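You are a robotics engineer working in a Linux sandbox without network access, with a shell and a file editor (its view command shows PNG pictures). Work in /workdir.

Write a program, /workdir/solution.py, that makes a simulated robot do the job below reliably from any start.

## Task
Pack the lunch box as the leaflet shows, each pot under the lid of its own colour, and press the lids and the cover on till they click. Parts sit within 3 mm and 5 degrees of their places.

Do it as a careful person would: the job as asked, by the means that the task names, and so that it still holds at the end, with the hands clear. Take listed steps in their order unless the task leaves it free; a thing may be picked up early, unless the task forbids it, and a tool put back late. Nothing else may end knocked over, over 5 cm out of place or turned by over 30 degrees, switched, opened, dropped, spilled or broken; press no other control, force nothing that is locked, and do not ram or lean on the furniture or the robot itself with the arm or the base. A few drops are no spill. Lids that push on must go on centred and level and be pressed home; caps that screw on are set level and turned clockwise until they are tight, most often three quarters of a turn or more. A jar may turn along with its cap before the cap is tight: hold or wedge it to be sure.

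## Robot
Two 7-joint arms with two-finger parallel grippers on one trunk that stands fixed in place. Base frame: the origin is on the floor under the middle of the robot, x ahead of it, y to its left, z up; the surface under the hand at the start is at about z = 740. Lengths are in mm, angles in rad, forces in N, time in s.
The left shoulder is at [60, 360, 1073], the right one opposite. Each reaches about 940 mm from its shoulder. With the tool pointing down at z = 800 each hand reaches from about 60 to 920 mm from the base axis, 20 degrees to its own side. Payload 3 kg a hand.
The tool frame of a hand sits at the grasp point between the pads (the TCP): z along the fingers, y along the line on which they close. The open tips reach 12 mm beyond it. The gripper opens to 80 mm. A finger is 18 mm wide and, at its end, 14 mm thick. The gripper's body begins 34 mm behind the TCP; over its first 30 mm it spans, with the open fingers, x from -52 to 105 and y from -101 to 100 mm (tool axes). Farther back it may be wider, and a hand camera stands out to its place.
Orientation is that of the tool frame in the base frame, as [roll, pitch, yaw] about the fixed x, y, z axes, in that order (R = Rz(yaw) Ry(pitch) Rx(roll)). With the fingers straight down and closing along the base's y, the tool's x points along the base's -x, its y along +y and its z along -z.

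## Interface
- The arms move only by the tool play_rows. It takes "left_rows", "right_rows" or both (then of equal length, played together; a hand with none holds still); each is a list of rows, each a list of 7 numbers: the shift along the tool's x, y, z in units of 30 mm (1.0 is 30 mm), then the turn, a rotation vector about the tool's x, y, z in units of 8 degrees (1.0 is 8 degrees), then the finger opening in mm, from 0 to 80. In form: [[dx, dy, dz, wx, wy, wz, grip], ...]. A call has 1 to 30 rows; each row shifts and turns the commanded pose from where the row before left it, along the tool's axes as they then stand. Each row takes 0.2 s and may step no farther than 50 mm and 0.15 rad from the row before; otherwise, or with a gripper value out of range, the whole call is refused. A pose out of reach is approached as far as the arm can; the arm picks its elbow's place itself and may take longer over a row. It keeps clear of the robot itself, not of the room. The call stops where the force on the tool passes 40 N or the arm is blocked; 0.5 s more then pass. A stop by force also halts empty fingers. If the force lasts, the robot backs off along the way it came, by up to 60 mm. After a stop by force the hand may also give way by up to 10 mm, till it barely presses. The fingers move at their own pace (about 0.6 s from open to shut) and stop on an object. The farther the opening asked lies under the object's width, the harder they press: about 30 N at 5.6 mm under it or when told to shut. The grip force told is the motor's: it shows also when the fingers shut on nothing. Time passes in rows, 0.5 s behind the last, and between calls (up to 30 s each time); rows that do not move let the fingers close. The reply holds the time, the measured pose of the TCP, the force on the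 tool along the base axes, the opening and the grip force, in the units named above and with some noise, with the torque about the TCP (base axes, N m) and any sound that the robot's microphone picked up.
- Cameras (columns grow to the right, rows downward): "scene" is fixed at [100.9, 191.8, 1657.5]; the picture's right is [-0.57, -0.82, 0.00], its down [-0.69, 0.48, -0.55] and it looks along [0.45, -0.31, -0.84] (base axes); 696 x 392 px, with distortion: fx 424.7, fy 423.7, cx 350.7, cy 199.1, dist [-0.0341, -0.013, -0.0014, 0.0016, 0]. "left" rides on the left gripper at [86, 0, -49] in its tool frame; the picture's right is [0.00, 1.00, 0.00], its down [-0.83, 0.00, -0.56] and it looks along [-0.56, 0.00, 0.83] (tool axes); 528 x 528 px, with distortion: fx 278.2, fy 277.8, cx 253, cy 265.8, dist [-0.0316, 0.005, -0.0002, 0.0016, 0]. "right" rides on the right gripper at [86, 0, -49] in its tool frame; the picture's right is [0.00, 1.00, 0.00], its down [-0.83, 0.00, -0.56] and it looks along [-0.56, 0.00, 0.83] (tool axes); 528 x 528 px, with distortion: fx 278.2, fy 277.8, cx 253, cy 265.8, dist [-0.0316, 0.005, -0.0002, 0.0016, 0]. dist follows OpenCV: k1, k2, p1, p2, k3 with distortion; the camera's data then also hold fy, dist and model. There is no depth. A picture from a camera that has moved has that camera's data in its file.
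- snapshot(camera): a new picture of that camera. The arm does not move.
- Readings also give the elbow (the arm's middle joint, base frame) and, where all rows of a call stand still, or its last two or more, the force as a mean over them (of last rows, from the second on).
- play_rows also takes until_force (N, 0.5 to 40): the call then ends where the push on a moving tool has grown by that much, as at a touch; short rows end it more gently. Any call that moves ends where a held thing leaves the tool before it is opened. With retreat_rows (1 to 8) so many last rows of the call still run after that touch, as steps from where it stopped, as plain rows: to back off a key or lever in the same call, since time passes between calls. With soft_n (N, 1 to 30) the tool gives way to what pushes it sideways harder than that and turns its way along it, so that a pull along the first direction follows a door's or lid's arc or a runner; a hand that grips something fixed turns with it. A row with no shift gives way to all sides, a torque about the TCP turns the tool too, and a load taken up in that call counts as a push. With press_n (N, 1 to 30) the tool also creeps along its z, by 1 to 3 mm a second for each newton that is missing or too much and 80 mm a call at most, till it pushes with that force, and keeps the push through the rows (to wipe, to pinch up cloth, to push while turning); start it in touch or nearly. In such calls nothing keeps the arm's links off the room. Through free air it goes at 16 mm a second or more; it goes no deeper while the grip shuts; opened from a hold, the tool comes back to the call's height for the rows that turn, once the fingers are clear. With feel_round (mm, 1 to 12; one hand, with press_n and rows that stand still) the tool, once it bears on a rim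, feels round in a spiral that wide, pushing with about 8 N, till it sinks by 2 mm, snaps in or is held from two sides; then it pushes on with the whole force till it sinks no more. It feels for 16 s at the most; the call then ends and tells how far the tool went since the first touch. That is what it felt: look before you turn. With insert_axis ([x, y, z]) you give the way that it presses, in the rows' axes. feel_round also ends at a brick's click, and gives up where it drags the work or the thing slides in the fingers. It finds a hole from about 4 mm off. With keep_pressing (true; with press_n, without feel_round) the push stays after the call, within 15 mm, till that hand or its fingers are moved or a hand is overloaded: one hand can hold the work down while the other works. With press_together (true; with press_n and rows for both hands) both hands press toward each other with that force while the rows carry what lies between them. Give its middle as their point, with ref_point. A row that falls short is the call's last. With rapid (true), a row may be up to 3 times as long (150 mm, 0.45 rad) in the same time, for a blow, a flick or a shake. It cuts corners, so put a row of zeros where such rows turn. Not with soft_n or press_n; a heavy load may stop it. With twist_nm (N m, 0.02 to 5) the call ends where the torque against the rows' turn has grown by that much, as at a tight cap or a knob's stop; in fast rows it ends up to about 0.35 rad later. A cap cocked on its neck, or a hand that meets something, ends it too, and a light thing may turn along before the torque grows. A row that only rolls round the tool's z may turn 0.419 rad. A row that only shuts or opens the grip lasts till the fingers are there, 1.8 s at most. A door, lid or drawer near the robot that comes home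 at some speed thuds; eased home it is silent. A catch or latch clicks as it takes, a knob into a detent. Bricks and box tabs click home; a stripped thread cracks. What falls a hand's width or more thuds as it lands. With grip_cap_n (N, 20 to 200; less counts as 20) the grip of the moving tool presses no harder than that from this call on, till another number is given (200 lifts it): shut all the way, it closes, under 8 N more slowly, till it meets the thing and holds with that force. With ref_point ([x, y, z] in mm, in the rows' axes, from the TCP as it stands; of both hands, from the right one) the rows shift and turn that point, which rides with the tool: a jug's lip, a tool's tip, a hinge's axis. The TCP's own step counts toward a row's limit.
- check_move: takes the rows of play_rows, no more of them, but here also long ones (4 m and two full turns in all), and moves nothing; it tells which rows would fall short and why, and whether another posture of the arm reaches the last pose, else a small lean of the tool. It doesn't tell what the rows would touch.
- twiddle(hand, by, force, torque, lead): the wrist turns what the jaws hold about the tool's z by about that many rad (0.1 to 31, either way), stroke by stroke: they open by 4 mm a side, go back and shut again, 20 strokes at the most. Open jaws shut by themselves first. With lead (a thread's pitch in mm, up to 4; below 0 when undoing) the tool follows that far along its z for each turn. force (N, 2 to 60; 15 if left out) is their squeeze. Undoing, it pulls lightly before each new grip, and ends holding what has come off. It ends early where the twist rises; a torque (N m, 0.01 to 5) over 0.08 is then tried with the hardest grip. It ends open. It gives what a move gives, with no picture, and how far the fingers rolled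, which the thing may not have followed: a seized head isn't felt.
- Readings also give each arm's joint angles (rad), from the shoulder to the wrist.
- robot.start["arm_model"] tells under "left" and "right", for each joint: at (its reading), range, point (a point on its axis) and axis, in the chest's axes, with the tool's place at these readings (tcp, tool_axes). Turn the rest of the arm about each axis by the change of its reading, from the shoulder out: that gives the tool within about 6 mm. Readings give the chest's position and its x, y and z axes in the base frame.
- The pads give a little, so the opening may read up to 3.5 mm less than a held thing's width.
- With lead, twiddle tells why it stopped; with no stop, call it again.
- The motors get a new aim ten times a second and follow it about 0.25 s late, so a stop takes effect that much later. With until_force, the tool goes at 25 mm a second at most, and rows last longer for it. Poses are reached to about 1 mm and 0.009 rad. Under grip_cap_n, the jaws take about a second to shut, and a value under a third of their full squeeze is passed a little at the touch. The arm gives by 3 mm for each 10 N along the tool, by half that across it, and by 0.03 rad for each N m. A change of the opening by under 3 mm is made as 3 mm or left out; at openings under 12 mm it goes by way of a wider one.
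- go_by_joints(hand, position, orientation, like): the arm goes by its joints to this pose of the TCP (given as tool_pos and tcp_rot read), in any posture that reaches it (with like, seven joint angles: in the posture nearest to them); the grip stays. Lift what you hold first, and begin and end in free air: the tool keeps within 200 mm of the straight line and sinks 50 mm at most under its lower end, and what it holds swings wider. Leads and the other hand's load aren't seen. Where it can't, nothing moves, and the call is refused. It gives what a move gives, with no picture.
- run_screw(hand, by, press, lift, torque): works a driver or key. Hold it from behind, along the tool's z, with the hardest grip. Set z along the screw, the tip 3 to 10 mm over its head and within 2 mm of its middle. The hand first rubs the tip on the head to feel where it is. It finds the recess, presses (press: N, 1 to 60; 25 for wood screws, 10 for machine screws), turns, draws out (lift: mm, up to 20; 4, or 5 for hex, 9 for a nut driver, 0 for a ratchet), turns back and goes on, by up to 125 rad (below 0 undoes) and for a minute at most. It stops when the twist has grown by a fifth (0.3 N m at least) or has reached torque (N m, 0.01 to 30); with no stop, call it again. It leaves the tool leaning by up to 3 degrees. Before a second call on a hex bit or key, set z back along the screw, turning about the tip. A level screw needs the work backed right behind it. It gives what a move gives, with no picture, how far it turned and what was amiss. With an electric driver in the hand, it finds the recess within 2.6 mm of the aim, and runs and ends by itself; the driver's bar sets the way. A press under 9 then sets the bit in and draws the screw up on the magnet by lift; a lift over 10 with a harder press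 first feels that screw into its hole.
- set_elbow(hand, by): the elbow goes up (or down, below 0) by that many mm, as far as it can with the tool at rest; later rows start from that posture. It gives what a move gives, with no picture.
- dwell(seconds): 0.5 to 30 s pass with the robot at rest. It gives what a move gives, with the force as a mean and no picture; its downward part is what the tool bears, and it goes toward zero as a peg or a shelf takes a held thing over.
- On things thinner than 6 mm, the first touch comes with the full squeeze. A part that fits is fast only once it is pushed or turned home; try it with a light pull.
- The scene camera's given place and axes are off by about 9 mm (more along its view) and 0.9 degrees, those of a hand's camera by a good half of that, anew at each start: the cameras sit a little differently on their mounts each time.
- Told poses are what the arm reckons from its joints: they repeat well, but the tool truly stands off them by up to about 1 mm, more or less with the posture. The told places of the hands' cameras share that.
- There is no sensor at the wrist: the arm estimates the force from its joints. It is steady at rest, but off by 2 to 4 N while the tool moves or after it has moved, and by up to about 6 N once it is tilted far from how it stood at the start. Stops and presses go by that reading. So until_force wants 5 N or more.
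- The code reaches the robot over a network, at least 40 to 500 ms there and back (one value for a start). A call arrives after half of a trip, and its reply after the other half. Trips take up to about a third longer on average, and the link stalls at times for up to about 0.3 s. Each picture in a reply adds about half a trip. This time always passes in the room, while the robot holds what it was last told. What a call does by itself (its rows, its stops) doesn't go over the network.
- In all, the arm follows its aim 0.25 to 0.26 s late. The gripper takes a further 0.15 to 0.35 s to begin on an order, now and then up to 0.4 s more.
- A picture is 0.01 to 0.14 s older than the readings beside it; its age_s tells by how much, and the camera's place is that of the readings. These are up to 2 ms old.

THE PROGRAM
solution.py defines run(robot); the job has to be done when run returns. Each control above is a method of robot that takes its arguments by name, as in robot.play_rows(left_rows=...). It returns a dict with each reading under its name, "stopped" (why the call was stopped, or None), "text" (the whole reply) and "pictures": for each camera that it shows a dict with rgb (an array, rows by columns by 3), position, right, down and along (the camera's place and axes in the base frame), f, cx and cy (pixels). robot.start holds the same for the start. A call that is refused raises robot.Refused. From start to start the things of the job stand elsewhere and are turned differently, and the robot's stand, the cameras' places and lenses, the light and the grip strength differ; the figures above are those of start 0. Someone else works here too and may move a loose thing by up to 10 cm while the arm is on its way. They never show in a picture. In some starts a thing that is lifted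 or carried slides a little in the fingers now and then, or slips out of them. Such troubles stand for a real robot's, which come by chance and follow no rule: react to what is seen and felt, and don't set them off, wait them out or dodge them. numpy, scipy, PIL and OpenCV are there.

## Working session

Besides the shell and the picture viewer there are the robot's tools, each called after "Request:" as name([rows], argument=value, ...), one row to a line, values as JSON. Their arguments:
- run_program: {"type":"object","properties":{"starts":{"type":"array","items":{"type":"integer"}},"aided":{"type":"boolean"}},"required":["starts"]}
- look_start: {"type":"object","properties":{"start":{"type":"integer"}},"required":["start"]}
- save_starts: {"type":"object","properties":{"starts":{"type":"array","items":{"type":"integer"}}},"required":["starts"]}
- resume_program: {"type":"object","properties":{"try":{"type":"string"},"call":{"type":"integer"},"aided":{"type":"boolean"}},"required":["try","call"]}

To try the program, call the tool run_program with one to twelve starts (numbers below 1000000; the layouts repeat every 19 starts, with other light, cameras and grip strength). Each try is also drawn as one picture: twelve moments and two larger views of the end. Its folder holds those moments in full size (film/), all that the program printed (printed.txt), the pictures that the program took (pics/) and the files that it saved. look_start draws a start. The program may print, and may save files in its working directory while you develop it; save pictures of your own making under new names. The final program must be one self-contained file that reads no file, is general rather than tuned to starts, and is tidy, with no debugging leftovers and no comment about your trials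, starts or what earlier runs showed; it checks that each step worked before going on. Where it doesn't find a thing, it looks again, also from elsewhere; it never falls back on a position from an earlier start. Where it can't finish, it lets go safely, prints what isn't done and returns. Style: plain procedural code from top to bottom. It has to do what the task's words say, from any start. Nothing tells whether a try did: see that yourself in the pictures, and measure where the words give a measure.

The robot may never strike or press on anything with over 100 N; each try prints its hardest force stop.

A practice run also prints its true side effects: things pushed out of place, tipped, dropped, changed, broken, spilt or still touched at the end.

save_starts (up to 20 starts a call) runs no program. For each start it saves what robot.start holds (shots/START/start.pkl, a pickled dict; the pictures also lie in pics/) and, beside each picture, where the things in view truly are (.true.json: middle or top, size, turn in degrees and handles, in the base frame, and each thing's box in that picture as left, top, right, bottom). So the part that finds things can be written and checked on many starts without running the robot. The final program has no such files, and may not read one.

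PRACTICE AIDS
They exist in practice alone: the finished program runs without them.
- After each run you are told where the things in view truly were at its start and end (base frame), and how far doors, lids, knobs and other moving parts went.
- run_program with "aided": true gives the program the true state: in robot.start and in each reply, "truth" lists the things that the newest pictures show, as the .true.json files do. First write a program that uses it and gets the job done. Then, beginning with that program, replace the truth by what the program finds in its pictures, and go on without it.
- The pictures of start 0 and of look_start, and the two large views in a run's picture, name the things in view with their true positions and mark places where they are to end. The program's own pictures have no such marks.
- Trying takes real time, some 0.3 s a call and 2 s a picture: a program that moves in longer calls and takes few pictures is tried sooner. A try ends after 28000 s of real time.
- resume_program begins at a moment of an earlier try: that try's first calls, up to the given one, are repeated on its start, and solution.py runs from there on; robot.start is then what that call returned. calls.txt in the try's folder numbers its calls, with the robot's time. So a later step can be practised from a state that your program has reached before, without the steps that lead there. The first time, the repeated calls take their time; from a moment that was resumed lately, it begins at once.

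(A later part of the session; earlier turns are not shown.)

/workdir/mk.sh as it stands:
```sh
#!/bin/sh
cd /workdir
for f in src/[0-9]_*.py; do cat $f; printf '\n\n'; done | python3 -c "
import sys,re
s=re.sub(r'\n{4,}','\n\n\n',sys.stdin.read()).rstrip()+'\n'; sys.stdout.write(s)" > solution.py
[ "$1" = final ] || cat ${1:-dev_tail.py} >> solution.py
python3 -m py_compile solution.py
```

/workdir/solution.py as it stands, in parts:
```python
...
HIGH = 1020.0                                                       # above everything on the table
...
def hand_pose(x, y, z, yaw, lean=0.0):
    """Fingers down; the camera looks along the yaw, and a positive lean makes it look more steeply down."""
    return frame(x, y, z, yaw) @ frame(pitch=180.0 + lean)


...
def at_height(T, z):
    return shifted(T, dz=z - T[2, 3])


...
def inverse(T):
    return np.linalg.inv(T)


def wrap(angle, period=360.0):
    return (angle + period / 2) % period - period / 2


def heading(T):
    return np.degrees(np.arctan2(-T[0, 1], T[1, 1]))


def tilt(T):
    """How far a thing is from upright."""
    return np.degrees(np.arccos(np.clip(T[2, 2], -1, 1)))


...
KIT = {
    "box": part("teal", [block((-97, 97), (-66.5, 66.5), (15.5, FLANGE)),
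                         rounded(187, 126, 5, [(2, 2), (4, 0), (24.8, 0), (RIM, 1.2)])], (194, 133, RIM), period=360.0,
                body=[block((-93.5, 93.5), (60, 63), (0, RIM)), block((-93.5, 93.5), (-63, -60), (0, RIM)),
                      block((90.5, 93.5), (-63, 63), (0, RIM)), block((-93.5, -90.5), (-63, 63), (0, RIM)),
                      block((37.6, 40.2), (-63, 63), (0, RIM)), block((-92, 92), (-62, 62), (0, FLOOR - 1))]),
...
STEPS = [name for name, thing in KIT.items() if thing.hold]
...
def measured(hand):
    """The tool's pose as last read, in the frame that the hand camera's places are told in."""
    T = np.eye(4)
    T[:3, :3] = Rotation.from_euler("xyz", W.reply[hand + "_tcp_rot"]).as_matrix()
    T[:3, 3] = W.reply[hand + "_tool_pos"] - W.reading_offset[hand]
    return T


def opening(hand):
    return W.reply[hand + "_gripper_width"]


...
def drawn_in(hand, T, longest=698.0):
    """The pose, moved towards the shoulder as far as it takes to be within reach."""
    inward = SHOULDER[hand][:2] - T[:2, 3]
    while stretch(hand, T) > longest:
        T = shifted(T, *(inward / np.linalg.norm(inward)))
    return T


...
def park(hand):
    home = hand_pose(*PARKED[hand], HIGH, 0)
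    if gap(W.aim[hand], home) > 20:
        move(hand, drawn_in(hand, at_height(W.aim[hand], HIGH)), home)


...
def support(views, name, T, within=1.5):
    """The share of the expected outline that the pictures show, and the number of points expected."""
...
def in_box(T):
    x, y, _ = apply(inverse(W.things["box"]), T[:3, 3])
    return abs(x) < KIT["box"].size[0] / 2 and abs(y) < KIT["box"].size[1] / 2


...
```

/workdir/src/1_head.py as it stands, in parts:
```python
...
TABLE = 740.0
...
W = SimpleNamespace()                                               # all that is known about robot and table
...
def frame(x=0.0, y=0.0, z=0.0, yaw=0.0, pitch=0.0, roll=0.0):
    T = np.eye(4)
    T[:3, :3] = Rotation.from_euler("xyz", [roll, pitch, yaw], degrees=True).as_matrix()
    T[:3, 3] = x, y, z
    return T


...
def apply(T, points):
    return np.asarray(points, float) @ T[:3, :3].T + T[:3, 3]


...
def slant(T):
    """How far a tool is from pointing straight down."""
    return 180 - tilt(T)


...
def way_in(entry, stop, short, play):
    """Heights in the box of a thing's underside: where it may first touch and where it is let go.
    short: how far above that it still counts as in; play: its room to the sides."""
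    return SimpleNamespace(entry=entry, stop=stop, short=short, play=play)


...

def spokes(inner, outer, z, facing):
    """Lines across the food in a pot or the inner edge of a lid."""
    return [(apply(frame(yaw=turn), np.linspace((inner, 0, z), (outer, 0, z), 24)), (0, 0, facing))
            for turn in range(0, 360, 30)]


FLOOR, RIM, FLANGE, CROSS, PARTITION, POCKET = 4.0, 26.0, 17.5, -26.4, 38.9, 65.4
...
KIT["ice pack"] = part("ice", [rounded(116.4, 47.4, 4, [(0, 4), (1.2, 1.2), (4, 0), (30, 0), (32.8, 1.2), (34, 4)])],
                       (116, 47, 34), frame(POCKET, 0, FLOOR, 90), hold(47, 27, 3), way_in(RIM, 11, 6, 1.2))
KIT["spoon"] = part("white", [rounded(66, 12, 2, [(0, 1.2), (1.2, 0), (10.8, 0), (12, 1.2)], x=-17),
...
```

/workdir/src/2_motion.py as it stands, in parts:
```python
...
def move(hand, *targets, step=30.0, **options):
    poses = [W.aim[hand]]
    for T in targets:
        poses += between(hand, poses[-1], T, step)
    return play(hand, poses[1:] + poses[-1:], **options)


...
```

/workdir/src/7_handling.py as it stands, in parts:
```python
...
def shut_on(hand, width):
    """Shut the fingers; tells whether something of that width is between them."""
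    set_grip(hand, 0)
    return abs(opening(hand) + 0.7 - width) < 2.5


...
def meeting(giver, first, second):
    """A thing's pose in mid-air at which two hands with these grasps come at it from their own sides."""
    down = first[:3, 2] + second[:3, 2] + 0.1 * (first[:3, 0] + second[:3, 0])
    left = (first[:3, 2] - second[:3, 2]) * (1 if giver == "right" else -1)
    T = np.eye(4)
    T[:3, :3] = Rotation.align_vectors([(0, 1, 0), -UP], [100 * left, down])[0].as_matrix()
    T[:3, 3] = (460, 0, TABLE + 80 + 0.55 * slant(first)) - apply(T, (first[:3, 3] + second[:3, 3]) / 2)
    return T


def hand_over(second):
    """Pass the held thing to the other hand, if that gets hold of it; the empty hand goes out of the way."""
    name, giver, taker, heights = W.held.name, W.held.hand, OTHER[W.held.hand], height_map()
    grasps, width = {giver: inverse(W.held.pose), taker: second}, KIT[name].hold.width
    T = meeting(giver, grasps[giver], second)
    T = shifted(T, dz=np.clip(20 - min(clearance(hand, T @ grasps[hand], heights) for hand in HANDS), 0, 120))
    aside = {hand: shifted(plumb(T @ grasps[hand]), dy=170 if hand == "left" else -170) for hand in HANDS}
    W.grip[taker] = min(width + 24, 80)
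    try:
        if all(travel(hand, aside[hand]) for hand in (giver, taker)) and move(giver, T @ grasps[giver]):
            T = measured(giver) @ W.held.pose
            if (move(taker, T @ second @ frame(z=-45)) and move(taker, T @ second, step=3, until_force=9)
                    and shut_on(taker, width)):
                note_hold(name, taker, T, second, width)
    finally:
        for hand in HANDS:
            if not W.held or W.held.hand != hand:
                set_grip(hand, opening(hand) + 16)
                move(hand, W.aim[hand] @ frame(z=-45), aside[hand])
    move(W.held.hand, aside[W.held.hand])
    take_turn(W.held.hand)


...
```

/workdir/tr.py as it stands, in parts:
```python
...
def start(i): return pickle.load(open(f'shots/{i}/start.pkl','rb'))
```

```bash
cd /workdir && python3 - <<'EOF'
def sub(path, a, b):
    s=open(path).read(); assert s.count(a)==1,(path,a,s.count(a)); open(path,'w').write(s.replace(a,b))
sub('src/7_handling.py','''    """A thing's pose in mid-air at which two hands with these grasps come at it from their own sides."""
''','''    """A thing's pose in mid-air at which two hands with these grasps come at it from their own sides.

    All of it is pitched, as no wrist can turn a camera to the far side.
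    """
''')
sub('src/7_handling.py','''    T[:3, 3] = (460, 0, TABLE + 80 + 0.55 * slant(first)) - apply(T, (first[:3, 3] + second[:3, 3]) / 2)
    return T
''','''    T[:3, 3] = -apply(T, (first[:3, 3] + second[:3, 3]) / 2)
    return frame(500, 0, TABLE + 100 + 0.45 * slant(first), pitch=28) @ T
''')
sub('src/7_handling.py','''            if (move(taker, T @ second @ frame(z=-45)) and move(taker, T @ second, step=3, until_force=9)
                    and shut_on(taker, width)):
''','''            if (move(taker, *(T @ second @ frame(z=z) for z in (-100, -30)))
                    and move(taker, T @ second, step=3, until_force=9) and shut_on(taker, width)):
''')
sub('src/7_handling.py','move(hand, W.aim[hand] @ frame(z=-45), aside[hand])','move(hand, W.aim[hand] @ frame(z=-100), aside[hand], step=20)')
sub('src/1_head.py','''def spokes(inner, outer, z, facing):''','''def hollow(z):
    """Lines across the edges of the ice pack's hollow."""
    return [(np.linspace((x, 0, z), (x, y, z), 24), (0, 0, 1)) for x in (-30, 0, 30) for y in (-20, 20)]


def spokes(inner, outer, z, facing):''')
sub('src/1_head.py','way_in(RIM, 11, 6, 1.2))','way_in(RIM, 11, 6, 1.2),\n                       marks=hollow(34))')
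EOF
python3 t29.py | cut -c1-150 && python3 t27.py 20 24 28 29 33 | tail -12
```

```text
right [[-2.86 -1.73 -2.86  0.1  -2.86 -0.58 -3.65]
 [ 2.86  1.73  2.86  3.04  2.86  3.12  2.08]]
left [[-2.86 -1.73 -2.86  0.1  -2.86 -0.58 -3.65]
 [ 2.86  1.73  2.86  3.04  2.86  3.12  2.08]]
orange divider tilt 90 pack right cost 65 w 32 grasp [48.5  9.7 16. ] slant 90/0 rest 90 [-29.5   0.   30. ] 0.0s
   r r [465.  -8. 897.] z [-0.33  0.71 -0.62] x [-0.88  0.    0.47] True [ 0.49  0.31  0.    2.24  1.19  1.   -0.2 ] 0.45 0.0
   r l [535.   8. 864.] z [-0.33 -0.71 -0.62] x [ 0.88  0.   -0.47] True [ 0.43  0.52  0.    2.    1.13  1.05 -3.32] 0.32 0.0
   l l [534.   8. 861.] z [-0.33 -0.71 -0.62] x [ 0.88 -0.   -0.47] True [ 0.43  0.52  0.    2.    1.13  1.04 -3.33] 0.32 0.0
   l r [466.  -8. 900.] z [-0.33  0.71 -0.62] x [-0.88 -0.    0.47] True [ 0.49  0.3   0.    2.24  1.18  1.   -0.19] 0.46 0.0
red lid tilt 180 ferry left cost 61 w 55.5 grasp [ 0.  0. -1.] slant 180/0 rest 180 [ 0.  0. 14.] 0.4s
   r r [500.  -8. 921.] z [-0.  1.  0.] x [-0.96 -0.   -0.29] True [ 0.34  0.43  0.    2.31  1.89  1.44 -1.49] 0.55 0.0
   r l [500.   8. 921.] z [ 0. -1.  0.] x [ 0.29 -0.   -0.96] True [ 0.34  0.43  0.    2.31  1.89  1.44 -3.06] 0.55 0.0
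   l l [500.   8. 921.] z [ 0. -1. -0.] x [ 0.29  0.   -0.96] True [ 0.34  0.43  0.    2.31  1.89  1.44 -3.06] 0.55 0.0
   l r [500.  -8. 921.] z [0. 1. 0.] x [-0.96  0.   -0.29] True [ 0.34  0.43  0.    2.31  1.89  1.44 -1.49] 0.55 0.0
ice pack tilt 180 ferry right cost 61 w 47 grasp [-0. -0. -5.] slant 180/0 rest 180 [-0.  0. 39.] 0.0s
   r r [500. -22. 921.] z [0. 1. 0.] x [-0.47  0.   -0.88] True [ 0.31  0.43  0.    2.32  1.86  1.45 -2.28] 0.54 0.0
   r l [500.  22. 921.] z [ 0. -1.  0.] x [-0.47 -0.   -0.88] True [ 0.31  0.43  0.    2.32  1.86  1.45 -2.28] 0.54 0.0
   l l [500.  22. 921.] z [-0. -1.  0.] x [-0.47 -0.   -0.88] True [ 0.31  0.43  0.    2.32  1.86  1.45 -2.28] 0.54 0.0
   l r [500. -22. 921.] z [0. 1. 0.] x [-0.47  0.   -0.88] True [ 0.31  0.43  0.    2.32  1.86  1.45 -2.28] 0.54 0.0
red pot tilt 90 ferry right cost 42 w 49 grasp [ 5.2  0.  31. ] slant 60/30 rest 26 None 0.2s
red pot tilt 180 ferry left cost 60 w 49 grasp [ 0.  0. 22.] slant 180/0 rest 180 [-0.   0.  45.5] 0.3s
spoon tilt 180 ferry right cost 65 w 12 grasp [-38.92  -0.    -5.  ] slant 180/0 rest 180 [-3.   0.  18.5] 0.0s
ice pack tilt 90 ferry left cost 66 w 34 grasp [47.2 28.5 17. ] slant 90/0 rest 90 [-30.8   0.   39. ] 0.0s
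   r r [467. -18. 901.] z [-0.33  0.71 -0.62] x [-0.88  0.    0.47] True [ 0.47  0.29  0.    2.25  1.17  1.01 -0.2 ] 0.45 0.0
   r l [533.  18. 860.] z [-0.33 -0.71 -0.62] x [ 0.88  0.   -0.47] True [ 0.42  0.51  0.    2.01  1.12  1.05 -3.34] 0.31 0.0
   l l [536.  18. 864.] z [-0.33 -0.71 -0.62] x [ 0.88 -0.   -0.47] True [ 0.41  0.51  0.    2.01  1.12  1.05 -3.33] 0.32 0.0
   l r [464. -18. 897.] z [-0.33  0.71 -0.62] x [-0.88 -0.    0.47] True [ 0.48  0.3   0.    2.25  1.18  1.01 -0.21] 0.44 0.0
red lid tilt 70 ferry right cost 22 w 55.5 grasp [ 4.82  0.   12.25] slant 40/30 rest 6 None 0.2s
pack 5 [(-0.82, 0.93), (-0.81, 0.93), (-0.18, 0.78), (0.03, 0.97)] min level 0.78
spoon 5 [(-0.01, 0.84), (0.0, 0.97), (0.01, 0.88), (0.08, 0.91)] min level 0.84
cover 5 [(0.01, 0.84), (0.01, 0.99), (0.04, 0.96), (0.06, 0.79)] min level 0.79
yellow pot [(0.45, 29, None, 0, 0), (0.37, 16, None, 0, 0)]
green pot [(0.44, 7, None, 0, 0), (0.34, 50, None, 0, 0), (0.38, 10, None, 0, 0)]
white divider [(0.2, 3, 0.09, 3, 0), (0.2, 6, None, 0, 0), (0.23, 3, 0.08, 2, 0)]
red lid [(None, 0, 0.07, 13, 0), (None, 0, 0.02, 2, 0), (None, 0, 0.04, 48, 0)]
yellow lid [(None, 0, 0.03, 86, 0)]
green lid [(None, 0, 0.04, 24, 0), (None, 0, 0.03, 81, 0)]
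orange divider [(0.11, 6, 0.02, 6, 0)]
blue lid [(None, 0, 0.04, 28, 0), (None, 0, 0.03, 49, 0)]
ice pack [(0.32, 2, None, 0, 0)]
```

```bash
cd /workdir && cat > dev_tail.py <<'EOF'


# ================================================================ development logging
import pickle, sys, time, copy, traceback
np.set_printoptions(precision=2, suppress=True, linewidth=200)
DEV = open('dev.txt', 'w')
def dev(*a): print(*a, file=DEV, flush=True)
LOG = []; TRUTH = {}; STATES = {}; PENDING = []; CONFIG = dict(drops=lambda rng: [], last='cover', go_on=True)
TN = {'box': 'lunch box', 'cover': 'lunch box cover', 'spoon': 'picnic spoon'}
def state():
    return copy.deepcopy({k: v for k, v in vars(W).items() if k not in ('robot', 'reply', 'clutter')})
def tpose(name):
    t = TRUTH.get(TN.get(name, name))
    if t is None: return None
    return frame(*t['centre'][:2], t['centre'][2], t['yaw'] + (90 if name in ('ice pack', 'spoon') else 0))
def ttilt(name): return TRUTH.get(TN.get(name, name), {}).get('tilt', 0)
def terr(name, T):
    t = tpose(name)
    return 'err None' if t is None else 'err %s tilt %.0f/%.0f' % ((apply(T, (0, 0, KIT[name].size[2] / 2)) - t[:3, 3]).round(1), tilt(T), ttilt(name))
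def xyt(T): return np.r_[T[:3, 3], heading(T)]
def callers():
    return '>'.join(reversed([f.name for f in traceback.extract_stack()[-9:-2][::-1] if f.name not in ('play', 'run', '_run', 'snapshot', '<module>', '<genexpr>', 'wrapped', '<dictcomp>', '_run_module_as_main', '_run_code', 'main')][:3]))
class Spy:
    def __init__(s, robot):
        s.r = robot; s.n = 0; s.start = robot.start; s.Refused = robot.Refused
        s.rng = np.random.default_rng(int(robot.start['pictures']['scene']['rgb'].sum()))
    def play_rows(s, **k):
        h = 'left' if 'left_rows' in k else 'right'; rows = k[h + '_rows']; drop = False
        if W.held and W.held.name in PENDING and callers().startswith('sight_seat>travel') and sum(np.hypot(*r[:2]) for r in rows) > 1.5:
            PENDING.remove(W.held.name); i = int(s.rng.integers(max(0, len(rows) - 9), max(1, len(rows) - 2))); drop = True
            k[h + '_rows'] = rows[:i] + [r[:6] + [min(80.0, W.held.width + 25)] for r in (rows[i:] + [[0.0] * 7] * 3)[:3]]
            dev('DROP', W.held.name, i, len(rows))
        r = s.r.play_rows(**k); s.n += 1
        if drop: r = dict(r, stopped='the held thing left the tool')
        extra = [l[:110] for l in r['text'].split('\n') if not l.startswith(('left', 'right', 't:', 'chest', 'truth'))]
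        dev(f"  [{s.n}] {callers()} {h[0]} n={len(k[h+'_rows'])} pos {np.array(r[h+'_tool_pos'])} F {np.array(r[h+'_force'])} w {r[h+'_gripper_width']} {r[h+'_gripper_force']}", *extra)
        if 'left the tool' in str(r['stopped']) and not drop: dev('SLIP', W.held and W.held.name)
        STATES[s.n] = state()
        return r
    def snapshot(s, **k):
        r = s.r.snapshot(**k); s.n += 1; h = k['camera']
        for t in r.get('truth') or []: TRUTH[t['name']] = t
        LOG.append(dict(hand=h, n=s.n, tag=callers(), picture=r['pictures'][h], tool=measured(h), width=opening(h), truth=r.get('truth'), state=state()))
        dev(f"  [{s.n}] PIC {len(LOG)-1} {callers()}")
        return r
_spot, _approach, _check, _run, _search, _pack, _hand_over = spot, approach, check_hold, run, search, pack, hand_over
def spot(view, name):
    old = W.things[name]; ok = _spot(view, name); T = W.things[name]
    dev('SPOT', name, ok, '%.2f/%d' % support([view], name, T), 'change', xyt(inverse(old) @ T).round(1), terr(name, T))
    return ok
def check_hold(view):
    old = W.held.pose; _check(view); T = view.tool @ W.held.pose
    dev('HOLD', W.held.name, xyt(inverse(old) @ W.held.pose).round(1), '%.2f/%d' % support([view], W.held.name, T), terr(W.held.name, T))
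def approach(name, way):
    dev('TAKE', name, way.hand, way.kind, 'cost %.0f slant %.0f/%.0f w %.0f' % (way.cost, slant(way.grasp), slant(way.start @ way.grasp), way.width), xyt(way.start).round(), 'PASS' if way.second is not None else '')
    return _approach(name, way)
def search(name):
    t0 = time.process_time(); n = len(LOG)
    try: _search(name)
    except Trouble: dev('NOT FOUND', name, n, TRUTH.get(TN.get(name, name), {}).get('centre'), ttilt(name)); raise
    T = W.things[name]
    dev('FOUND', name, 'pics %d-%d' % (n, len(LOG) - 1), xyt(T).round(), terr(name, T), 'in box' if in_box(T) else '', '%.0fs' % (time.process_time() - t0))
def hand_over(second):
    giver = W.held.hand; _hand_over(second); dev('HANDED', W.held.hand != giver)
def pack(name):
    if STEPS.index(name) > STEPS.index(CONFIG['last']): return
    try: _pack(name)
    except Trouble as t:
        dev('TROUBLE', t)
        if not CONFIG['go_on'] or W.held: raise
def final_truth():
    box = tpose('box')
    if box is None or 'box' not in W.things: return
    box = at_height(box, TABLE); out = []
    if abs(wrap(heading(box) - heading(W.things['box']))) < 1.5: box[:3, :3] = W.things['box'][:3, :3]
    for n in STEPS[:STEPS.index(CONFIG['last']) + 1]:
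        t = tpose(n)
        if t is None: out.append(n + ' ?'); continue
        e = inverse(box @ KIT[n].seat) @ t; e[2, 3] -= KIT[n].size[2] / 2
        out.append('%s %.1f/%.0f%s%s' % (n[0] + n.split()[-1][0], np.hypot(*e[:2, 3]), e[2, 3], '/%.0f' % wrap(heading(e), KIT[n].period) if KIT[n].period else '', '/T%.0f' % ttilt(n) if ttilt(n) > 1 else ''))
    dev('FINAL', ' '.join(out))
def run(robot):
    try:
        spy = Spy(robot); PENDING.extend(CONFIG['drops'](spy.rng))
        _run(spy)
        if TRUTH and 'box' in W.things:
            move('right', drawn_in('right', hand_pose(*W.things['box'][:2, 3], HIGH, 0, 20))); snapshot('right'); final_truth(); park('right')
    except Exception:
        dev(traceback.format_exc()); raise
    finally:
        pickle.dump(LOG, open('log.pkl', 'wb')); pickle.dump((STATES, getattr(W, 'clutter', None)), open('states.pkl', 'wb'))
EOF
cat > cfg.sh <<'EOF'
#!/bin/sh
# ./cfg.sh "python lines"
cd /workdir; (cat dev_tail.py; echo "$1") > /tmp/tail.py; ./mk.sh /tmp/tail.py
EOF
chmod +x cfg.sh; cat > rep.sh <<'EOF'
#!/bin/sh
# compact report of a run
grep -vE '^  \[' $1/dev.txt | tr -s ' ' | sed 's/ err None//; s/change //; s/\[ /[/g; s/ \]/]/g; s/\. / /g; s/\.\]/]/g' | cut -c1-130
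EOF
./cfg.sh "CONFIG.update(drops=lambda rng: ['white divider','orange divider'], last='orange divider')"; tail -3 solution.py
```

```text
    finally:
        pickle.dump(LOG, open('log.pkl', 'wb')); pickle.dump((STATES, getattr(W, 'clutter', None)), open('states.pkl', 'wb'))
CONFIG.update(drops=lambda rng: ['white divider','orange divider'], last='orange divider')
```

Request:
run_program(starts=[38,40,41,42,44,46], aided=true)

```text
start 38: the program ran to its end; ended at 450 s after 239 calls; force stops 0; side effects: none; picture: runs/021_start38/film.png
truly, at the start (base frame, mm): lunch box middle [697.0, -232.0, 753.0], turned 141.0 degrees; white divider middle [535.0, -443.0, 760.0], turned -88.0 degrees; orange divider middle [577.0, -441.0, 760.0], turned -88.0 degrees; red pot middle [384.0, -26.0, 761.0], turned 131.0 degrees; yellow pot middle [732.0, 50.0, 761.0], turned -23.0 degrees; green pot middle [359.0, -182.0, 761.0], turned 39.0 degrees; blue pot middle [525.0, -192.0, 761.0], turned 1.0 degrees; ice pack middle [426.0, -282.0, 757.0], turned 63.0 degrees; picnic spoon middle [589.0, -551.0, 746.0], turned -93.0 degrees; red lid middle [553.0, 69.0, 746.0], turned -36.0 degrees; yellow lid middle [526.0, -83.0, 746.0], turned -23.0 degrees; green lid middle [672.0, -72.0, 746.0], turned -96.0 degrees; blue lid middle [818.0, 42.0, 746.0], turned -61.0 degrees; lunch box cover middle [730.0, -470.0, 768.0], turned -89.0 degrees; grinding cone middle [530.0, 185.0, 753.0], turned -90.0 degrees; dome nut middle [592.0, 185.0, 751.0], turned -90.0 degrees
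truly, at the end (base frame, mm): lunch box middle [697.0, -232.0, 753.0], turned 141.0 degrees; white divider middle [718.0, -249.0, 760.0], turned -39.0 degrees; orange divider middle [718.0, -249.0, 760.0], turned 51.0 degrees; red pot middle [384.0, -26.0, 761.0], turned 131.0 degrees; yellow pot middle [732.0, 50.0, 761.0], turned -23.0 degrees; green pot middle [359.0, -182.0, 761.0], turned 39.0 degrees; blue pot middle [525.0, -192.0, 761.0], turned 1.0 degrees; ice pack middle [426.0, -282.0, 757.0], turned 63.0 degrees; picnic spoon middle [589.0, -551.0, 746.0], turned -93.0 degrees; red lid middle [553.0, 69.0, 746.0], turned -36.0 degrees; yellow lid middle [526.0, -83.0, 746.0], turned -23.0 degrees; green lid middle [672.0, -72.0, 746.0], turned -96.0 degrees; blue lid middle [818.0, 42.0, 746.0], turned -61.0 degrees; lunch box cover middle [730.0, -470.0, 768.0], turned -89.0 degrees; napkin middle [423.0, -749.0, 759.0], its own corners [[512.0, -709.0, 741.0], [508.0, -807.0, 744.0], [405.0, -842.0, 741.0], [366.0, -638.0, 743.0]], 25% lying open; slotted block middle [556.0, -442.0, 746.0], turned -88.0 degrees

start 40: the program ran to its end; ended at 438 s after 243 calls; force stops 0; side effects: none; picture: runs/021_start40/film.png
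truly, at the start (base frame, mm): lunch box middle [680.0, -80.0, 753.0], turned -90.0 degrees; white divider middle [556.0, -273.0, 760.0], turned -89.0 degrees; orange divider middle [598.0, -273.0, 760.0], turned -89.0 degrees; red pot middle [452.0, 95.0, 761.0], turned -22.0 degrees; yellow pot middle [568.0, -5.0, 761.0], turned -11.0 degrees; green pot middle [552.0, 89.0, 761.0], turned -124.0 degrees; blue pot middle [554.0, 179.0, 761.0], turned -62.0 degrees; ice pack middle [457.0, -171.0, 757.0], turned 121.0 degrees; picnic spoon middle [445.0, -341.0, 746.0], turned 174.0 degrees; red lid middle [803.0, 47.0, 746.0], turned 130.0 degrees; yellow lid middle [805.0, 210.0, 746.0], turned -119.0 degrees; green lid middle [710.0, 133.0, 746.0], turned -37.0 degrees; blue lid middle [808.0, -131.0, 746.0], turned -113.0 degrees; lunch box cover middle [741.0, -359.0, 768.0], turned -63.0 degrees; slotted block middle [577.0, -273.0, 746.0], turned -89.0 degrees; grinding cone middle [580.0, 335.0, 753.0], turned -90.0 degrees
truly, at the end (base frame, mm): lunch box middle [680.0, -80.0, 753.0], turned -90.0 degrees; white divider middle [680.0, -53.0, 760.0], turned -90.0 degrees; orange divider middle [681.0, -54.0, 760.0], turned 0.0 degrees; yellow pot middle [568.0, -5.0, 761.0], turned -11.0 degrees; ice pack middle [457.0, -171.0, 757.0], turned 121.0 degrees; picnic spoon middle [445.0, -341.0, 746.0], turned 174.0 degrees; red lid middle [803.0, 47.0, 746.0], turned 130.0 degrees; yellow lid middle [805.0, 210.0, 746.0], turned -119.0 degrees; green lid middle [710.0, 133.0, 746.0], turned -37.0 degrees; blue lid middle [808.0, -131.0, 746.0], turned -113.0 degrees; lunch box cover middle [741.0, -359.0, 768.0], turned -63.0 degrees; napkin middle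 [473.0, -599.0, 759.0], its own corners [[562.0, -559.0, 741.0], [558.0, -657.0, 744.0], [455.0, -692.0, 741.0], [416.0, -488.0, 743.0]], 25% lying open; red slat middle [410.0, -920.0, 746.0], turned -92.0 degrees; pillar middle [709.0, 450.0, 781.0], turned -90.0 degrees; red slat middle [470.0, -920.0, 746.0], turned -89.0 degrees; mill case middle [740.0, 585.0, 825.0], turned -90.0 degrees

start 41: the program ran to its end; ended at 1743 s after 870 calls; force stops 0; side effects: none; picture: runs/021_start41/film.png
truly, at the start (base frame, mm): lunch box middle [557.0, -141.0, 753.0], turned 164.0 degrees; white divider middle [460.0, -342.0, 760.0], turned -89.0 degrees; orange divider middle [502.0, -341.0, 760.0], turned -89.0 degrees; red pot middle [370.0, -95.0, 761.0], turned 22.0 degrees; yellow pot middle [470.0, 190.0, 761.0], turned 7.0 degrees; green pot middle [599.0, 32.0, 761.0], turned 62.0 degrees; blue pot middle [584.0, 190.0, 761.0], turned -27.0 degrees; ice pack middle [732.0, -133.0, 757.0], turned 177.0 degrees; picnic spoon middle [519.0, -474.0, 746.0], turned -115.0 degrees; red lid middle [754.0, 166.0, 746.0], turned -45.0 degrees; yellow lid middle [731.0, 72.0, 746.0], turned -167.0 degrees; green lid middle [449.0, 41.0, 746.0], turned -56.0 degrees; blue lid middle [899.0, 179.0, 746.0], turned 154.0 degrees; lunch box cover middle [741.0, -357.0, 768.0], turned -91.0 degrees; slotted block middle [481.0, -342.0, 746.0], turned -89.0 degrees; grinding cone middle [530.0, 285.0, 753.0], turned -90.0 degrees
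truly, at the end (base frame, mm): lunch box middle [557.0, -141.0, 753.0], turned 164.0 degrees; white divider middle [511.0, -237.0, 742.0], turned -179.0 degrees; orange divider middle [582.0, -149.0, 760.0], turned -106.0 degrees; yellow pot middle [470.0, 190.0, 761.0], turned 7.0 degrees; ice pack middle [732.0, -133.0, 757.0], turned 177.0 degrees; picnic spoon middle [519.0, -474.0, 746.0], turned -115.0 degrees; red lid middle [754.0, 166.0, 746.0], turned -45.0 degrees; yellow lid middle [731.0, 72.0, 746.0], turned -167.0 degrees; blue lid middle [899.0, 179.0, 746.0], turned 154.0 degrees; lunch box cover middle [741.0, -357.0, 768.0], turned -91.0 degrees; napkin middle [423.0, -649.0, 759.0], its own corners [[512.0, -609.0, 741.0], [508.0, -707.0, 744.0], [405.0, -742.0, 741.0], [366.0, -538.0, 743.0]], 25% lying open; thumb nut middle [530.0, 410.0, 746.0], turned -90.0 degrees; bearing bush middle [587.0, 410.0, 749.0], turned -90.0 degrees; thumb nut middle [530.0, 352.0, 746.0], turned -90.0 degrees; slotted block middle [481.0, -342.0, 746.0], turned -89.0 degrees; mill case middle [690.0, 535.0, 825.0], turned -90.0 degrees

start 42: the program ran to its end; ended at 741 s after 395 calls; force stops 0; side effects: none; picture: runs/021_start42/film.png
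truly, at the start (base frame, mm): lunch box middle [435.0, -89.0, 753.0], turned 14.0 degrees; white divider middle [474.0, -298.0, 760.0], turned -91.0 degrees; orange divider middle [516.0, -299.0, 760.0], turned -91.0 degrees; red pot middle [524.0, 180.0, 761.0], turned 84.0 degrees; yellow pot middle [758.0, 37.0, 761.0], turned 7.0 degrees; green pot middle [659.0, -7.0, 761.0], turned -21.0 degrees; blue pot middle [487.0, 68.0, 761.0], turned 103.0 degrees; ice pack middle [602.0, -314.0, 757.0], turned -4.0 degrees; picnic spoon middle [591.0, -113.0, 746.0], turned -174.0 degrees; red lid middle [614.0, 191.0, 746.0], turned 34.0 degrees; yellow lid middle [777.0, 251.0, 746.0], turned 91.0 degrees; green lid middle [652.0, 94.0, 746.0], turned 36.0 degrees; blue lid middle [729.0, -134.0, 746.0], turned -106.0 degrees; lunch box cover middle [718.0, -321.0, 768.0], turned -89.0 degrees; slotted block middle [495.0, -298.0, 746.0], turned -91.0 degrees; crank grip middle [650.0, 283.0, 758.0], turned -90.0 degrees
truly, at the end (base frame, mm): lunch box middle [435.0, -87.0, 753.0], turned 13.0 degrees; white divider middle [410.0, -93.0, 760.0], turned -167.0 degrees; orange divider middle [410.0, -93.0, 760.0], turned -76.0 degrees; red pot middle [524.0, 180.0, 761.0], turned 84.0 degrees; yellow pot middle [758.0, 37.0, 761.0], turned 7.0 degrees; green pot middle [659.0, -7.0, 761.0], turned -21.0 degrees; blue pot middle [487.0, 68.0, 761.0], turned 103.0 degrees; ice pack middle [602.0, -314.0, 757.0], turned -4.0 degrees; picnic spoon middle [591.0, -113.0, 746.0], turned -174.0 degrees; red lid middle [614.0, 191.0, 746.0], turned 34.0 degrees; yellow lid middle [777.0, 251.0, 746.0], turned 91.0 degrees; green lid middle [652.0, 94.0, 746.0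], turned 36.0 degrees; blue lid middle [729.0, -134.0, 746.0], turned -106.0 degrees; lunch box cover middle [718.0, -321.0, 768.0], turned -89.0 degrees; napkin middle [423.0, -599.0, 759.0], its own corners [[512.0, -559.0, 741.0], [508.0, -657.0, 744.0], [405.0, -692.0, 741.0], [366.0, -488.0, 743.0]], 25% lying open; thumb nut middle [530.0, 460.0, 746.0], turned -90.0 degrees

start 44: the program ran to its end; ended at 456 s after 253 calls; force stops 0; side effects: none; picture: runs/021_start44/film.png
truly, at the start (base frame, mm): lunch box middle [630.0, -30.0, 753.0], turned -90.0 degrees; white divider middle [486.0, -237.0, 760.0], turned -94.0 degrees; orange divider middle [528.0, -240.0, 760.0], turned -94.0 degrees; red pot middle [713.0, 133.0, 761.0], turned 7.0 degrees; yellow pot middle [495.0, 181.0, 761.0], turned -84.0 degrees; green pot middle [442.0, -101.0, 761.0], turned -15.0 degrees; blue pot middle [508.0, 64.0, 761.0], turned -140.0 degrees; ice pack middle [327.0, -214.0, 757.0], turned -118.0 degrees; picnic spoon middle [457.0, -380.0, 746.0], turned -72.0 degrees; red lid middle [582.0, 227.0, 746.0], turned 7.0 degrees; yellow lid middle [761.0, -55.0, 746.0], turned -42.0 degrees; green lid middle [607.0, 129.0, 746.0], turned 22.0 degrees; blue lid middle [833.0, 289.0, 746.0], turned 175.0 degrees; lunch box cover middle [685.0, -261.0, 768.0], turned -78.0 degrees; grinding cone middle [530.0, 385.0, 753.0], turned -90.0 degrees; slotted block middle [507.0, -239.0, 746.0], turned -94.0 degrees
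truly, at the end (base frame, mm): lunch box middle [630.0, -30.0, 753.0], turned -90.0 degrees; white divider middle [630.0, -4.0, 760.0], turned -90.0 degrees; orange divider middle [630.0, -4.0, 760.0], turned -180.0 degrees; red pot middle [713.0, 133.0, 761.0], turned 7.0 degrees; yellow pot middle [495.0, 181.0, 761.0], turned -84.0 degrees; green pot middle [442.0, -101.0, 761.0], turned -15.0 degrees; blue pot middle [508.0, 64.0, 761.0], turned -140.0 degrees; ice pack middle [327.0, -214.0, 757.0], turned -118.0 degrees; picnic spoon middle [457.0, -380.0, 746.0], turned -72.0 degrees; red lid middle [582.0, 227.0, 746.0], turned 7.0 degrees; yellow lid middle [761.0, -55.0, 746.0], turned -42.0 degrees; green lid middle [607.0, 129.0, 746.0], turned 22.0 degrees; blue lid middle [833.0, 289.0, 746.0], turned 175.0 degrees; lunch box cover middle [685.0, -261.0, 768.0], turned -78.0 degrees; napkin middle [423.0, -549.0, 759.0], its own corners [[512.0, -509.0, 741.0], [508.0, -607.0, 744.0], [405.0, -642.0, 741.0], [366.0, -438.0, 743.0]], 25% lying open; thumb nut middle [530.0, 510.0, 746.0], turned -90.0 degrees

start 46: the program ran to its end; ended at 483 s after 289 calls; force stops 0; side effects: none; picture: runs/021_start46/film.png
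truly, at the start (base frame, mm): lunch box middle [568.0, -135.0, 753.0], turned 165.0 degrees; white divider middle [491.0, -364.0, 760.0], turned -101.0 degrees; orange divider middle [532.0, -372.0, 760.0], turned -101.0 degrees; red pot middle [568.0, 147.0, 761.0], turned -84.0 degrees; yellow pot middle [678.0, 6.0, 761.0], turned -124.0 degrees; green pot middle [478.0, 130.0, 761.0], turned 64.0 degrees; blue pot middle [679.0, 161.0, 761.0], turned -156.0 degrees; ice pack middle [752.0, -177.0, 757.0], turned 17.0 degrees; picnic spoon middle [606.0, -371.0, 746.0], turned -175.0 degrees; red lid middle [563.0, 22.0, 746.0], turned 162.0 degrees; yellow lid middle [767.0, -54.0, 746.0], turned 22.0 degrees; green lid middle [334.0, -19.0, 746.0], turned -177.0 degrees; blue lid middle [806.0, 159.0, 746.0], turned 38.0 degrees; lunch box cover middle [732.0, -358.0, 768.0], turned -90.0 degrees; grinding cone middle [530.0, 285.0, 753.0], turned -90.0 degrees; dome nut middle [592.0, 285.0, 751.0], turned -90.0 degrees
truly, at the end (base frame, mm): lunch box middle [569.0, -134.0, 753.0], turned 165.0 degrees; white divider middle [594.0, -140.0, 760.0], turned 165.0 degrees; orange divider middle [594.0, -141.0, 760.0], turned -105.0 degrees; red pot middle [568.0, 147.0, 761.0], turned -84.0 degrees; yellow pot middle [678.0, 6.0, 761.0], turned -124.0 degrees; green pot middle [478.0, 130.0, 761.0], turned 64.0 degrees; blue pot middle [679.0, 161.0, 761.0], turned -156.0 degrees; ice pack middle [752.0, -177.0, 757.0], turned 17.0 degrees; picnic spoon middle [606.0, -371.0, 746.0], turned -175.0 degrees; red lid middle [563.0, 22.0, 746.0], turned 162.0 degrees; yellow lid middle [767.0, -54.0, 746.0], turned 22.0 degrees; blue lid middle [806.0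, 159.0, 746.0], turned 38.0 degrees; lunch box cover middle [732.0, -358.0, 768.0], turned -90.0 degrees; napkin middle [423.0, -649.0, 759.0], its own corners [[512.0, -609.0, 741.0], [508.0, -707.0, 744.0], [405.0, -742.0, 741.0], [366.0, -538.0, 743.0]], 25% lying open; thumb nut middle [530.0, 410.0, 746.0], turned -90.0 degrees; bearing bush middle [587.0, 410.0, 749.0], turned -90.0 degrees
```

```bash
cd /workdir; for k in 38 40 44 46 42; do echo "== $k"; ./rep.sh runs/021_start$k | grep -v "SPOT box True"; done
```

```text
== 38
TAKE white divider right pack cost 7 slant 0/0 w 4 [535 -444 744 92] 
SPOT white divider True 1.00/155 [1.1 0.5 0 -0.1] err [-0.5 0.5 0] tilt 0/0
DROP white divider 7 10
FOUND white divider pics 22-30 [684 -224 761 141] err [-0.6 -0.5 0.4] tilt 15/15 in box 4s
TAKE white divider right pack cost 8 slant 0/15 w 4 [684 -224 761 141] 
SPOT white divider True 0.94/162 [4.1 -0.2 -1.1 -0] err [-3.7 2.3 0.4] tilt 15/15
HOLD white divider [-3.5 -0.1 0 0.2] 1.00/129 err [-0.5 -0.6 -0.2] tilt 0/1
white divider short by -0.1
PLACED white divider [-0.23 -0.15] 0.98/163
TAKE orange divider right pack cost 1 slant 0/0 w 4 [577 -443 744 92] 
SPOT orange divider True 1.00/91 [0.9 0.2 0 0.1] err [-0.3 -0.6 0] tilt 0/0
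DROP orange divider 2 10
FOUND orange divider pics 35-43 [615 -373 740 78] err [-0.2 -1 0] tilt 0/0 5s
TAKE orange divider right pack cost 1 slant 0/0 w 4 [615 -373 740 -102] 
SPOT orange divider True 1.00/89 [0.6 -0.2 0 -0] err [-0.5 -1.5 0] tilt 0/0
HOLD orange divider [-0.6 -0.1 0 0.3] 1.00/149 err [-0.2 -0.6 0.4] tilt 0/0
orange divider short by -0.2
PLACED orange divider [-0.57 1.01] 0.99/74
FINAL wd 0.6/0/0 od 0.6/0/0
== 40
TAKE white divider right pack cost 7 slant 0/0 w 4 [556 -273 744 91] 
SPOT white divider True 1.00/101 [0.7 0.2 0 -0.1] err [-0.2 0.9 0] tilt 0/0
DROP white divider 5 9
FOUND white divider pics 22-30 [654 -121 766 91] err [-0.2 0.3 -0.1] tilt 0/0 in box 5s
TAKE white divider right pack cost 0 slant 0/0 w 4 [654 -121 766 91] 
SPOT white divider True 1.00/185 [-0.2 -0.2 0 -0.1] err [0 0.1 -0.1] tilt 0/0
HOLD white divider [-0.1 0 0 -0] 0.88/146 err [0.7 0.7 -0.4] tilt 0/1
white divider short by 0.0
PLACED white divider [-0.9 0.16] 0.99/73
TAKE orange divider right pack cost 1 slant 0/0 w 4 [598 -272 744 91] 
SPOT orange divider True 1.00/108 [-0.1 0.3 0 -0] err [-0.2 0.8 0] tilt 0/0
DROP orange divider 8 13
FOUND orange divider pics 35-43 [612 -136 768 -74] err [-0.1 1.1 -0] tilt 90/90 6s
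TAKE orange divider right pack cost 65 slant 90/0 w 32 [612 -136 768 -74] PASS
SPOT orange divider True 0.99/142 [-0.1 0 0.1 -0] err [0 1.1 -0] tilt 90/90
HANDED True
HOLD orange divider [-0.8 0.2 0 -0.2] 0.97/61 err [-1 0.4 1] tilt 0/1
orange divider short by 1.5
PLACED orange divider [0.47 -0.21] 0.99/73
FINAL wd 0.6/0/-0 od 1.1/0/-0
== 44
TAKE white divider right pack cost 6 slant 0/0 w 4 [488 -236 744 85] 
SPOT white divider True 1.00/90 [-0.2 0.7 0 0.2] err [0.8 0.8 0] tilt 0/0
DROP white divider 5 10
FOUND white divider pics 22-30 [577 -108 766 -92] err [0.8 0 0.5] tilt 0/0 in box 4s
TAKE white divider left pack cost 0 slant 0/0 w 4 [577 -108 766 -92] 
SPOT white divider True 0.99/176 [-0.1 1 0 -0.2] err [1.8 0 0.5] tilt 0/0
HOLD white divider [0.4 0.5 0 -0.1] 0.99/141 err [1.5 0.9 -0.2] tilt 0/0
white divider short by 0.1
PLACED white divider [0.09 -0.04] 0.98/184
TAKE orange divider right pack cost 1 slant 0/0 w 4 [530 -240 744 86] 
SPOT orange divider True 1.00/95 [0.1 1.3 0 0.1] err [0.3 0.6 0] tilt 0/0
DROP orange divider 5 12
FOUND orange divider pics 35-43 [604 -168 772 -151] err [0.6 0.4 0] tilt 180/180 5s
TAKE orange divider right pack cost 65 slant 180/0 w 4 [604 -168 772 -151] PASS
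SPOT orange divider True 0.99/117 [-0 -0 0 0] err [0.6 0.5 0] tilt 180/180
HANDED True
HOLD orange divider [-0.8 0.4 -0 -0.2] 1.00/184 err [1.4 1.3 0.8] tilt 0/0
orange divider short by 0.4
PLACED orange divider [0.17 0.1] 1.00/79
FINAL wd 0.4/0/0 od 0.4/0/0
== 46
TAKE white divider right pack cost 7 slant 0/0 w 4 [491 -365 744 79] 
SPOT white divider True 0.98/102 [-0.2 0 0 0] err [-0.2 -1 0] tilt 0/0
DROP white divider 10 13
FOUND white divider pics 22-30 [733 -184 744 107] err [179.2 -38.9 -15] tilt 0/15 5s
TAKE white divider right pack cost 67 slant 0/0 w 4 [733 -184 744 107] 
SPOT white divider False 0.15/96 [0 0 0 -0] err [179.2 -38.9 -15] tilt 0/15
FOUND white divider pics 32-49 [550 -145 760 -11] err [0.4 -0.9 0.2] tilt 15/15 in box 9s
TAKE white divider right pack cost 8 slant 0/15 w 4 [550 -145 760 -11] 
SPOT white divider True 1.00/148 [0.1 -0.4 0 -0] err [0.5 -1.3 0.2] tilt 15/15
HOLD white divider [-0.4 -0.3 0 0.1] 1.00/153 err [-0.5 -1.8 0] tilt 0/0
white divider short by 0.1
PLACED white divider [-0.4 0.34] 1.00/75
TAKE orange divider right pack cost 0 slant 0/0 w 4 [532 -373 744 79] 
SPOT orange divider True 1.00/112 [-0.4 0.4 0 0.3] err [0 -1.1 0] tilt 0/0
DROP orange divider 2 10
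FOUND orange divider pics 54-62 [543 -285 750 77] err [-0.2 -0.9 -0] tilt 10/10 6s
TAKE orange divider right pack cost 7 slant 0/10 w 4 [543 -285 750 77] 
SPOT orange divider True 0.99/167 [0 -0.2 0 0.1] err [-0 -0.9 -0] tilt 10/10
HOLD orange divider [-0.4 -0.3 -0 -0] 0.98/185 err [-0.3 -1.9 -0.2] tilt 0/0
orange divider short by 2.2
PLACED orange divider [0.16 0.31] 1.00/83
FINAL wd 1.0/0/0 od 0.5/0/0
== 42
TAKE white divider right pack cost 7 slant 0/0 w 4 [474 -297 744 90] 
SPOT white divider True 0.99/101 [-0.2 0.2 0 -0.2] err [-0.3 0.8 0] tilt 0/0
DROP white divider 5 11
FOUND white divider pics 22-30 [457 -226 742 -176] err [-0.5 0.7 0] tilt 90/90 6s
TAKE white divider right pack cost 66 slant 90/0 w 32 [457 -226 742 -176] PASS
SPOT white divider True 0.88/145 [3 -0 -0.2 0] err [2.5 1 0] tilt 90/90
HANDED True
HOLD white divider [-3.2 -0.5 -0 0.3] 0.98/81 err [-0.9 0.2 -0.4] tilt 0/1
white divider short by -0.1
PLACED white divider [-0.82 0.42] 1.00/126
TAKE orange divider right pack cost 1 slant 0/0 w 4 [516 -298 744 89] 
SPOT orange divider True 0.97/106 [0.9 0.5 0 0.3] err [-0.5 2.3 0] tilt 0/0
DROP orange divider 3 9
FOUND orange divider pics 35-43 [482 -207 750 94] err [-0.1 1.7 -0.4] tilt 10/10 5s
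TAKE orange divider left pack cost 6 slant 0/10 w 4 [482 -207 750 94] 
SPOT orange divider True 0.97/142 [-2.6 -1.2 -0.4 -0.4] err [1.3 -0.9 -0.4] tilt 10/10
HOLD orange divider [4 0.3 9.5 0.1] 0.93/107 err [-0.8 3.8 9.3] tilt 3/1
orange divider short by 26.5
HOLD orange divider [-0.3 -0.6 0 0.3] 0.91/104 err [-0.6 3.6 2.6] tilt 0/3
orange divider short by 20.4
HOLD orange divider [0.1 0 -0 -0] 0.90/105 err [-0.8 4.7 2] tilt 0/4
orange divider short by 18.3
HOLD orange divider [0.4 -0.1 -0 0.2] 0.85/106 err [-0.3 5.1 2.3] tilt 0/5
orange divider short by 18.5
HOLD orange divider [0 -0 -0 0] 0.87/106 err [-0.3 5.1 1.8] tilt 0/5
orange divider short by 18.9
HOLD orange divider [-0.5 0 0 -0.1] 0.89/104 err [-0.3 4.5 1.6] tilt 0/5
orange divider short by 18.7
HOLD orange divider [0.5 -0 -0 0] 0.88/106 err [-0.3 5.1 1.4] tilt 0/5
orange divider short by 18.2
HOLD orange divider [-0.1 -0 0 0] 0.88/106 err [-0.4 5.1 1.7] tilt 0/5
orange divider short by 18.4
HOLD orange divider [-0.4 0 0 -0] 0.89/105 err [-0.7 5 1.7] tilt 0/5
orange divider short by 18.3
HOLD orange divider [0.2 0 -0 0] 0.88/106 err [-0.3 5.3 1.4] tilt 0/5
orange divider short by 18.3
HOLD orange divider [0.2 -0 -0 0.1] 0.89/106 err [-1 5.6 1.6] tilt 0/6
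orange divider short by 18.2
HOLD orange divider [-4.7 0.1 4.9 -0.3] 1.00/113 err [0.3 3.1 6.7] tilt 8/6
orange divider short by 24.6
HOLD orange divider [-2.4 -0.1 0 0.1] 0.99/103 err [0.6 1 1.8] tilt 0/3
orange divider short by 2.7
PLACED orange divider [0.43 0.1] 0.99/81
FINAL wd 0.7/0/-0 od 0.7/0/1
```

```bash
cd /workdir && ./rep.sh runs/021_start41 | grep -v "SPOT box True" | head -70
```

```text
TAKE white divider right pack cost 7 slant 0/0 w 4 [462 -342 744 91] 
SPOT white divider True 1.00/91 [-0 0.7 0 -0] err [1 0 0] tilt 0/0
DROP white divider 8 15
FOUND white divider pics 22-30 [512 -222 742 10] err [0.7 -0.6 0] tilt 90/90 4s
TAKE white divider right pack cost 172 slant 90/0 w 32 [512 -222 742 10] PASS
SPOT white divider True 0.99/136 [3.5 -0 0.1 0] err [4.2 -0.7 0] tilt 90/90
FOUND white divider pics 32-40 [512 -222 742 19] err [1 -0.6 0] tilt 90/90 4s
TAKE white divider right pack cost 240 slant 90/0 w 32 [512 -222 742 19] PASS
SPOT white divider True 0.88/136 [-3.6 0 -0.1 0] err [-2.6 -0.5 0] tilt 90/90
FOUND white divider pics 42-50 [512 -221 742 158] err [0.9 -0.4 0] tilt 90/90 4s
TAKE white divider right pack cost 238 slant 90/0 w 32 [512 -221 742 158] PASS
SPOT white divider True 0.99/137 [3.4 -0 0 -0] err [4.4 -0.4 0] tilt 90/90
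FOUND white divider pics 52-60 [512 -221 742 67] err [1 -0.5 0] tilt 90/90 4s
TAKE white divider right ferry cost 240 slant 90/0 w 32 [512 -221 742 67] 
SPOT white divider True 0.98/206 [0.8 -0 -0 0] err [1.8 -0.4 0] tilt 90/90
FOUND white divider pics 62-70 [512 -221 742 122] err [1 -0.4 0] tilt 90/90 4s
TAKE white divider right ferry cost 241 slant 90/0 w 32 [512 -221 742 122] 
SPOT white divider True 0.98/201 [1.2 0 -0.3 -0] err [-0.2 -0.1 0] tilt 90/90
FOUND white divider pics 72-80 [512 -222 742 6] err [0.9 -0.5 0] tilt 90/90 4s
TAKE white divider left ferry cost 262 slant 90/0 w 32 [512 -222 742 6] 
SPOT white divider True 0.98/241 [-0.4 0 0.1 -0] err [0.5 -0.7 0] tilt 90/90
FOUND white divider pics 82-90 [512 -221 742 5] err [1.1 -0.5 0] tilt 90/90 5s
TAKE white divider right pack cost 296 slant 90/0 w 32 [512 -221 742 5] PASS
SPOT white divider True 0.98/136 [-4 0 -0.3 0] err [-3 -0.3 0] tilt 90/90
FOUND white divider pics 92-100 [512 -222 742 -4] err [1 -0.6 0] tilt 90/90 5s
TAKE white divider right ferry cost 308 slant 90/0 w 32 [512 -222 742 -4] 
SPOT white divider True 0.99/204 [-0.9 0 -0.1 -0] err [2 -0.5 0] tilt 90/90
FOUND white divider pics 102-110 [512 -221 742 -174] err [1 -0.4 0] tilt 90/90 5s
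TAKE white divider right ferry cost 307 slant 90/0 w 32 [512 -221 742 -174] 
SPOT white divider True 0.99/243 [-0.1 0 -0 0] err [1.1 -0.4 0] tilt 90/90
FOUND white divider pics 112-120 [512 -221 742 3] err [1 -0.3 0] tilt 90/90 4s
TAKE white divider right ferry cost 309 slant 90/0 w 32 [512 -221 742 3] 
SPOT white divider True 0.99/204 [1.3 0 -0.2 -0] err [-0.3 -0.2 0] tilt 90/90
FOUND white divider pics 122-130 [512 -222 742 12] err [0.9 -0.6 0] tilt 90/90 5s
TAKE white divider right pack cost 332 slant 90/0 w 32 [512 -222 742 12] PASS
SPOT white divider True 0.99/136 [3.4 -0 -0.2 0] err [4.3 -0.4 0] tilt 90/90
FOUND white divider pics 132-140 [512 -222 742 8] err [1 -0.5 0] tilt 90/90 5s
TAKE white divider left ferry cost 342 slant 90/0 w 32 [512 -222 742 8] 
SPOT white divider True 0.98/245 [-0.3 0 0.1 -0] err [0.7 -0.6 0] tilt 90/90
FOUND white divider pics 142-150 [512 -221 742 52] err [0.9 -0.5 0] tilt 90/90 5s
TAKE white divider right pack cost 400 slant 90/0 w 32 [512 -221 742 52] PASS
SPOT white divider True 0.90/136 [-3.7 0 -0 -0] err [-2.8 -0.5 0] tilt 90/90
FOUND white divider pics 152-160 [512 -222 742 -162] err [1 -0.6 0] tilt 90/90 5s
TROUBLE the white divider did not go into its place
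TAKE orange divider right pack cost 0 slant 0/0 w 4 [504 -341 744 91] 
SPOT orange divider True 1.00/97 [0.4 0.7 0 -0] err [1.3 0.1 0] tilt 0/0
DROP orange divider 4 8
FOUND orange divider pics 162-170 [525 -212 763 -16] err [1 0 0.5] tilt 96/96 7s
TAKE orange divider left pack cost 75 slant 90/19 w 32 [525 -212 763 -16] PASS
SPOT orange divider True 0.93/125 [-0.4 -0.2 0.3 0] err [0.7 -0.3 0.5] tilt 96/96
SLIP orange divider
FOUND orange divider pics 172-180 [543 -174 769 -138] err [1.3 -0.3 0.7] tilt 90/90 in box 6s
TAKE orange divider left pack cost 65 slant 90/0 w 32 [543 -174 769 -138] PASS
SPOT orange divider True 0.99/134 [0 -0 0.3 -0] err [1 -0.3 0.7] tilt 90/90
HANDED True
HOLD orange divider [-0.7 -0 -0 0.5] 1.00/80 err [0.4 -0.2 0.5] tilt 0/0
orange divider short by 0.1
PLACED orange divider [-0.1 0.35] 0.99/76
FINAL wd 113.8/-18/17/T90 od 0.7/0/0
```

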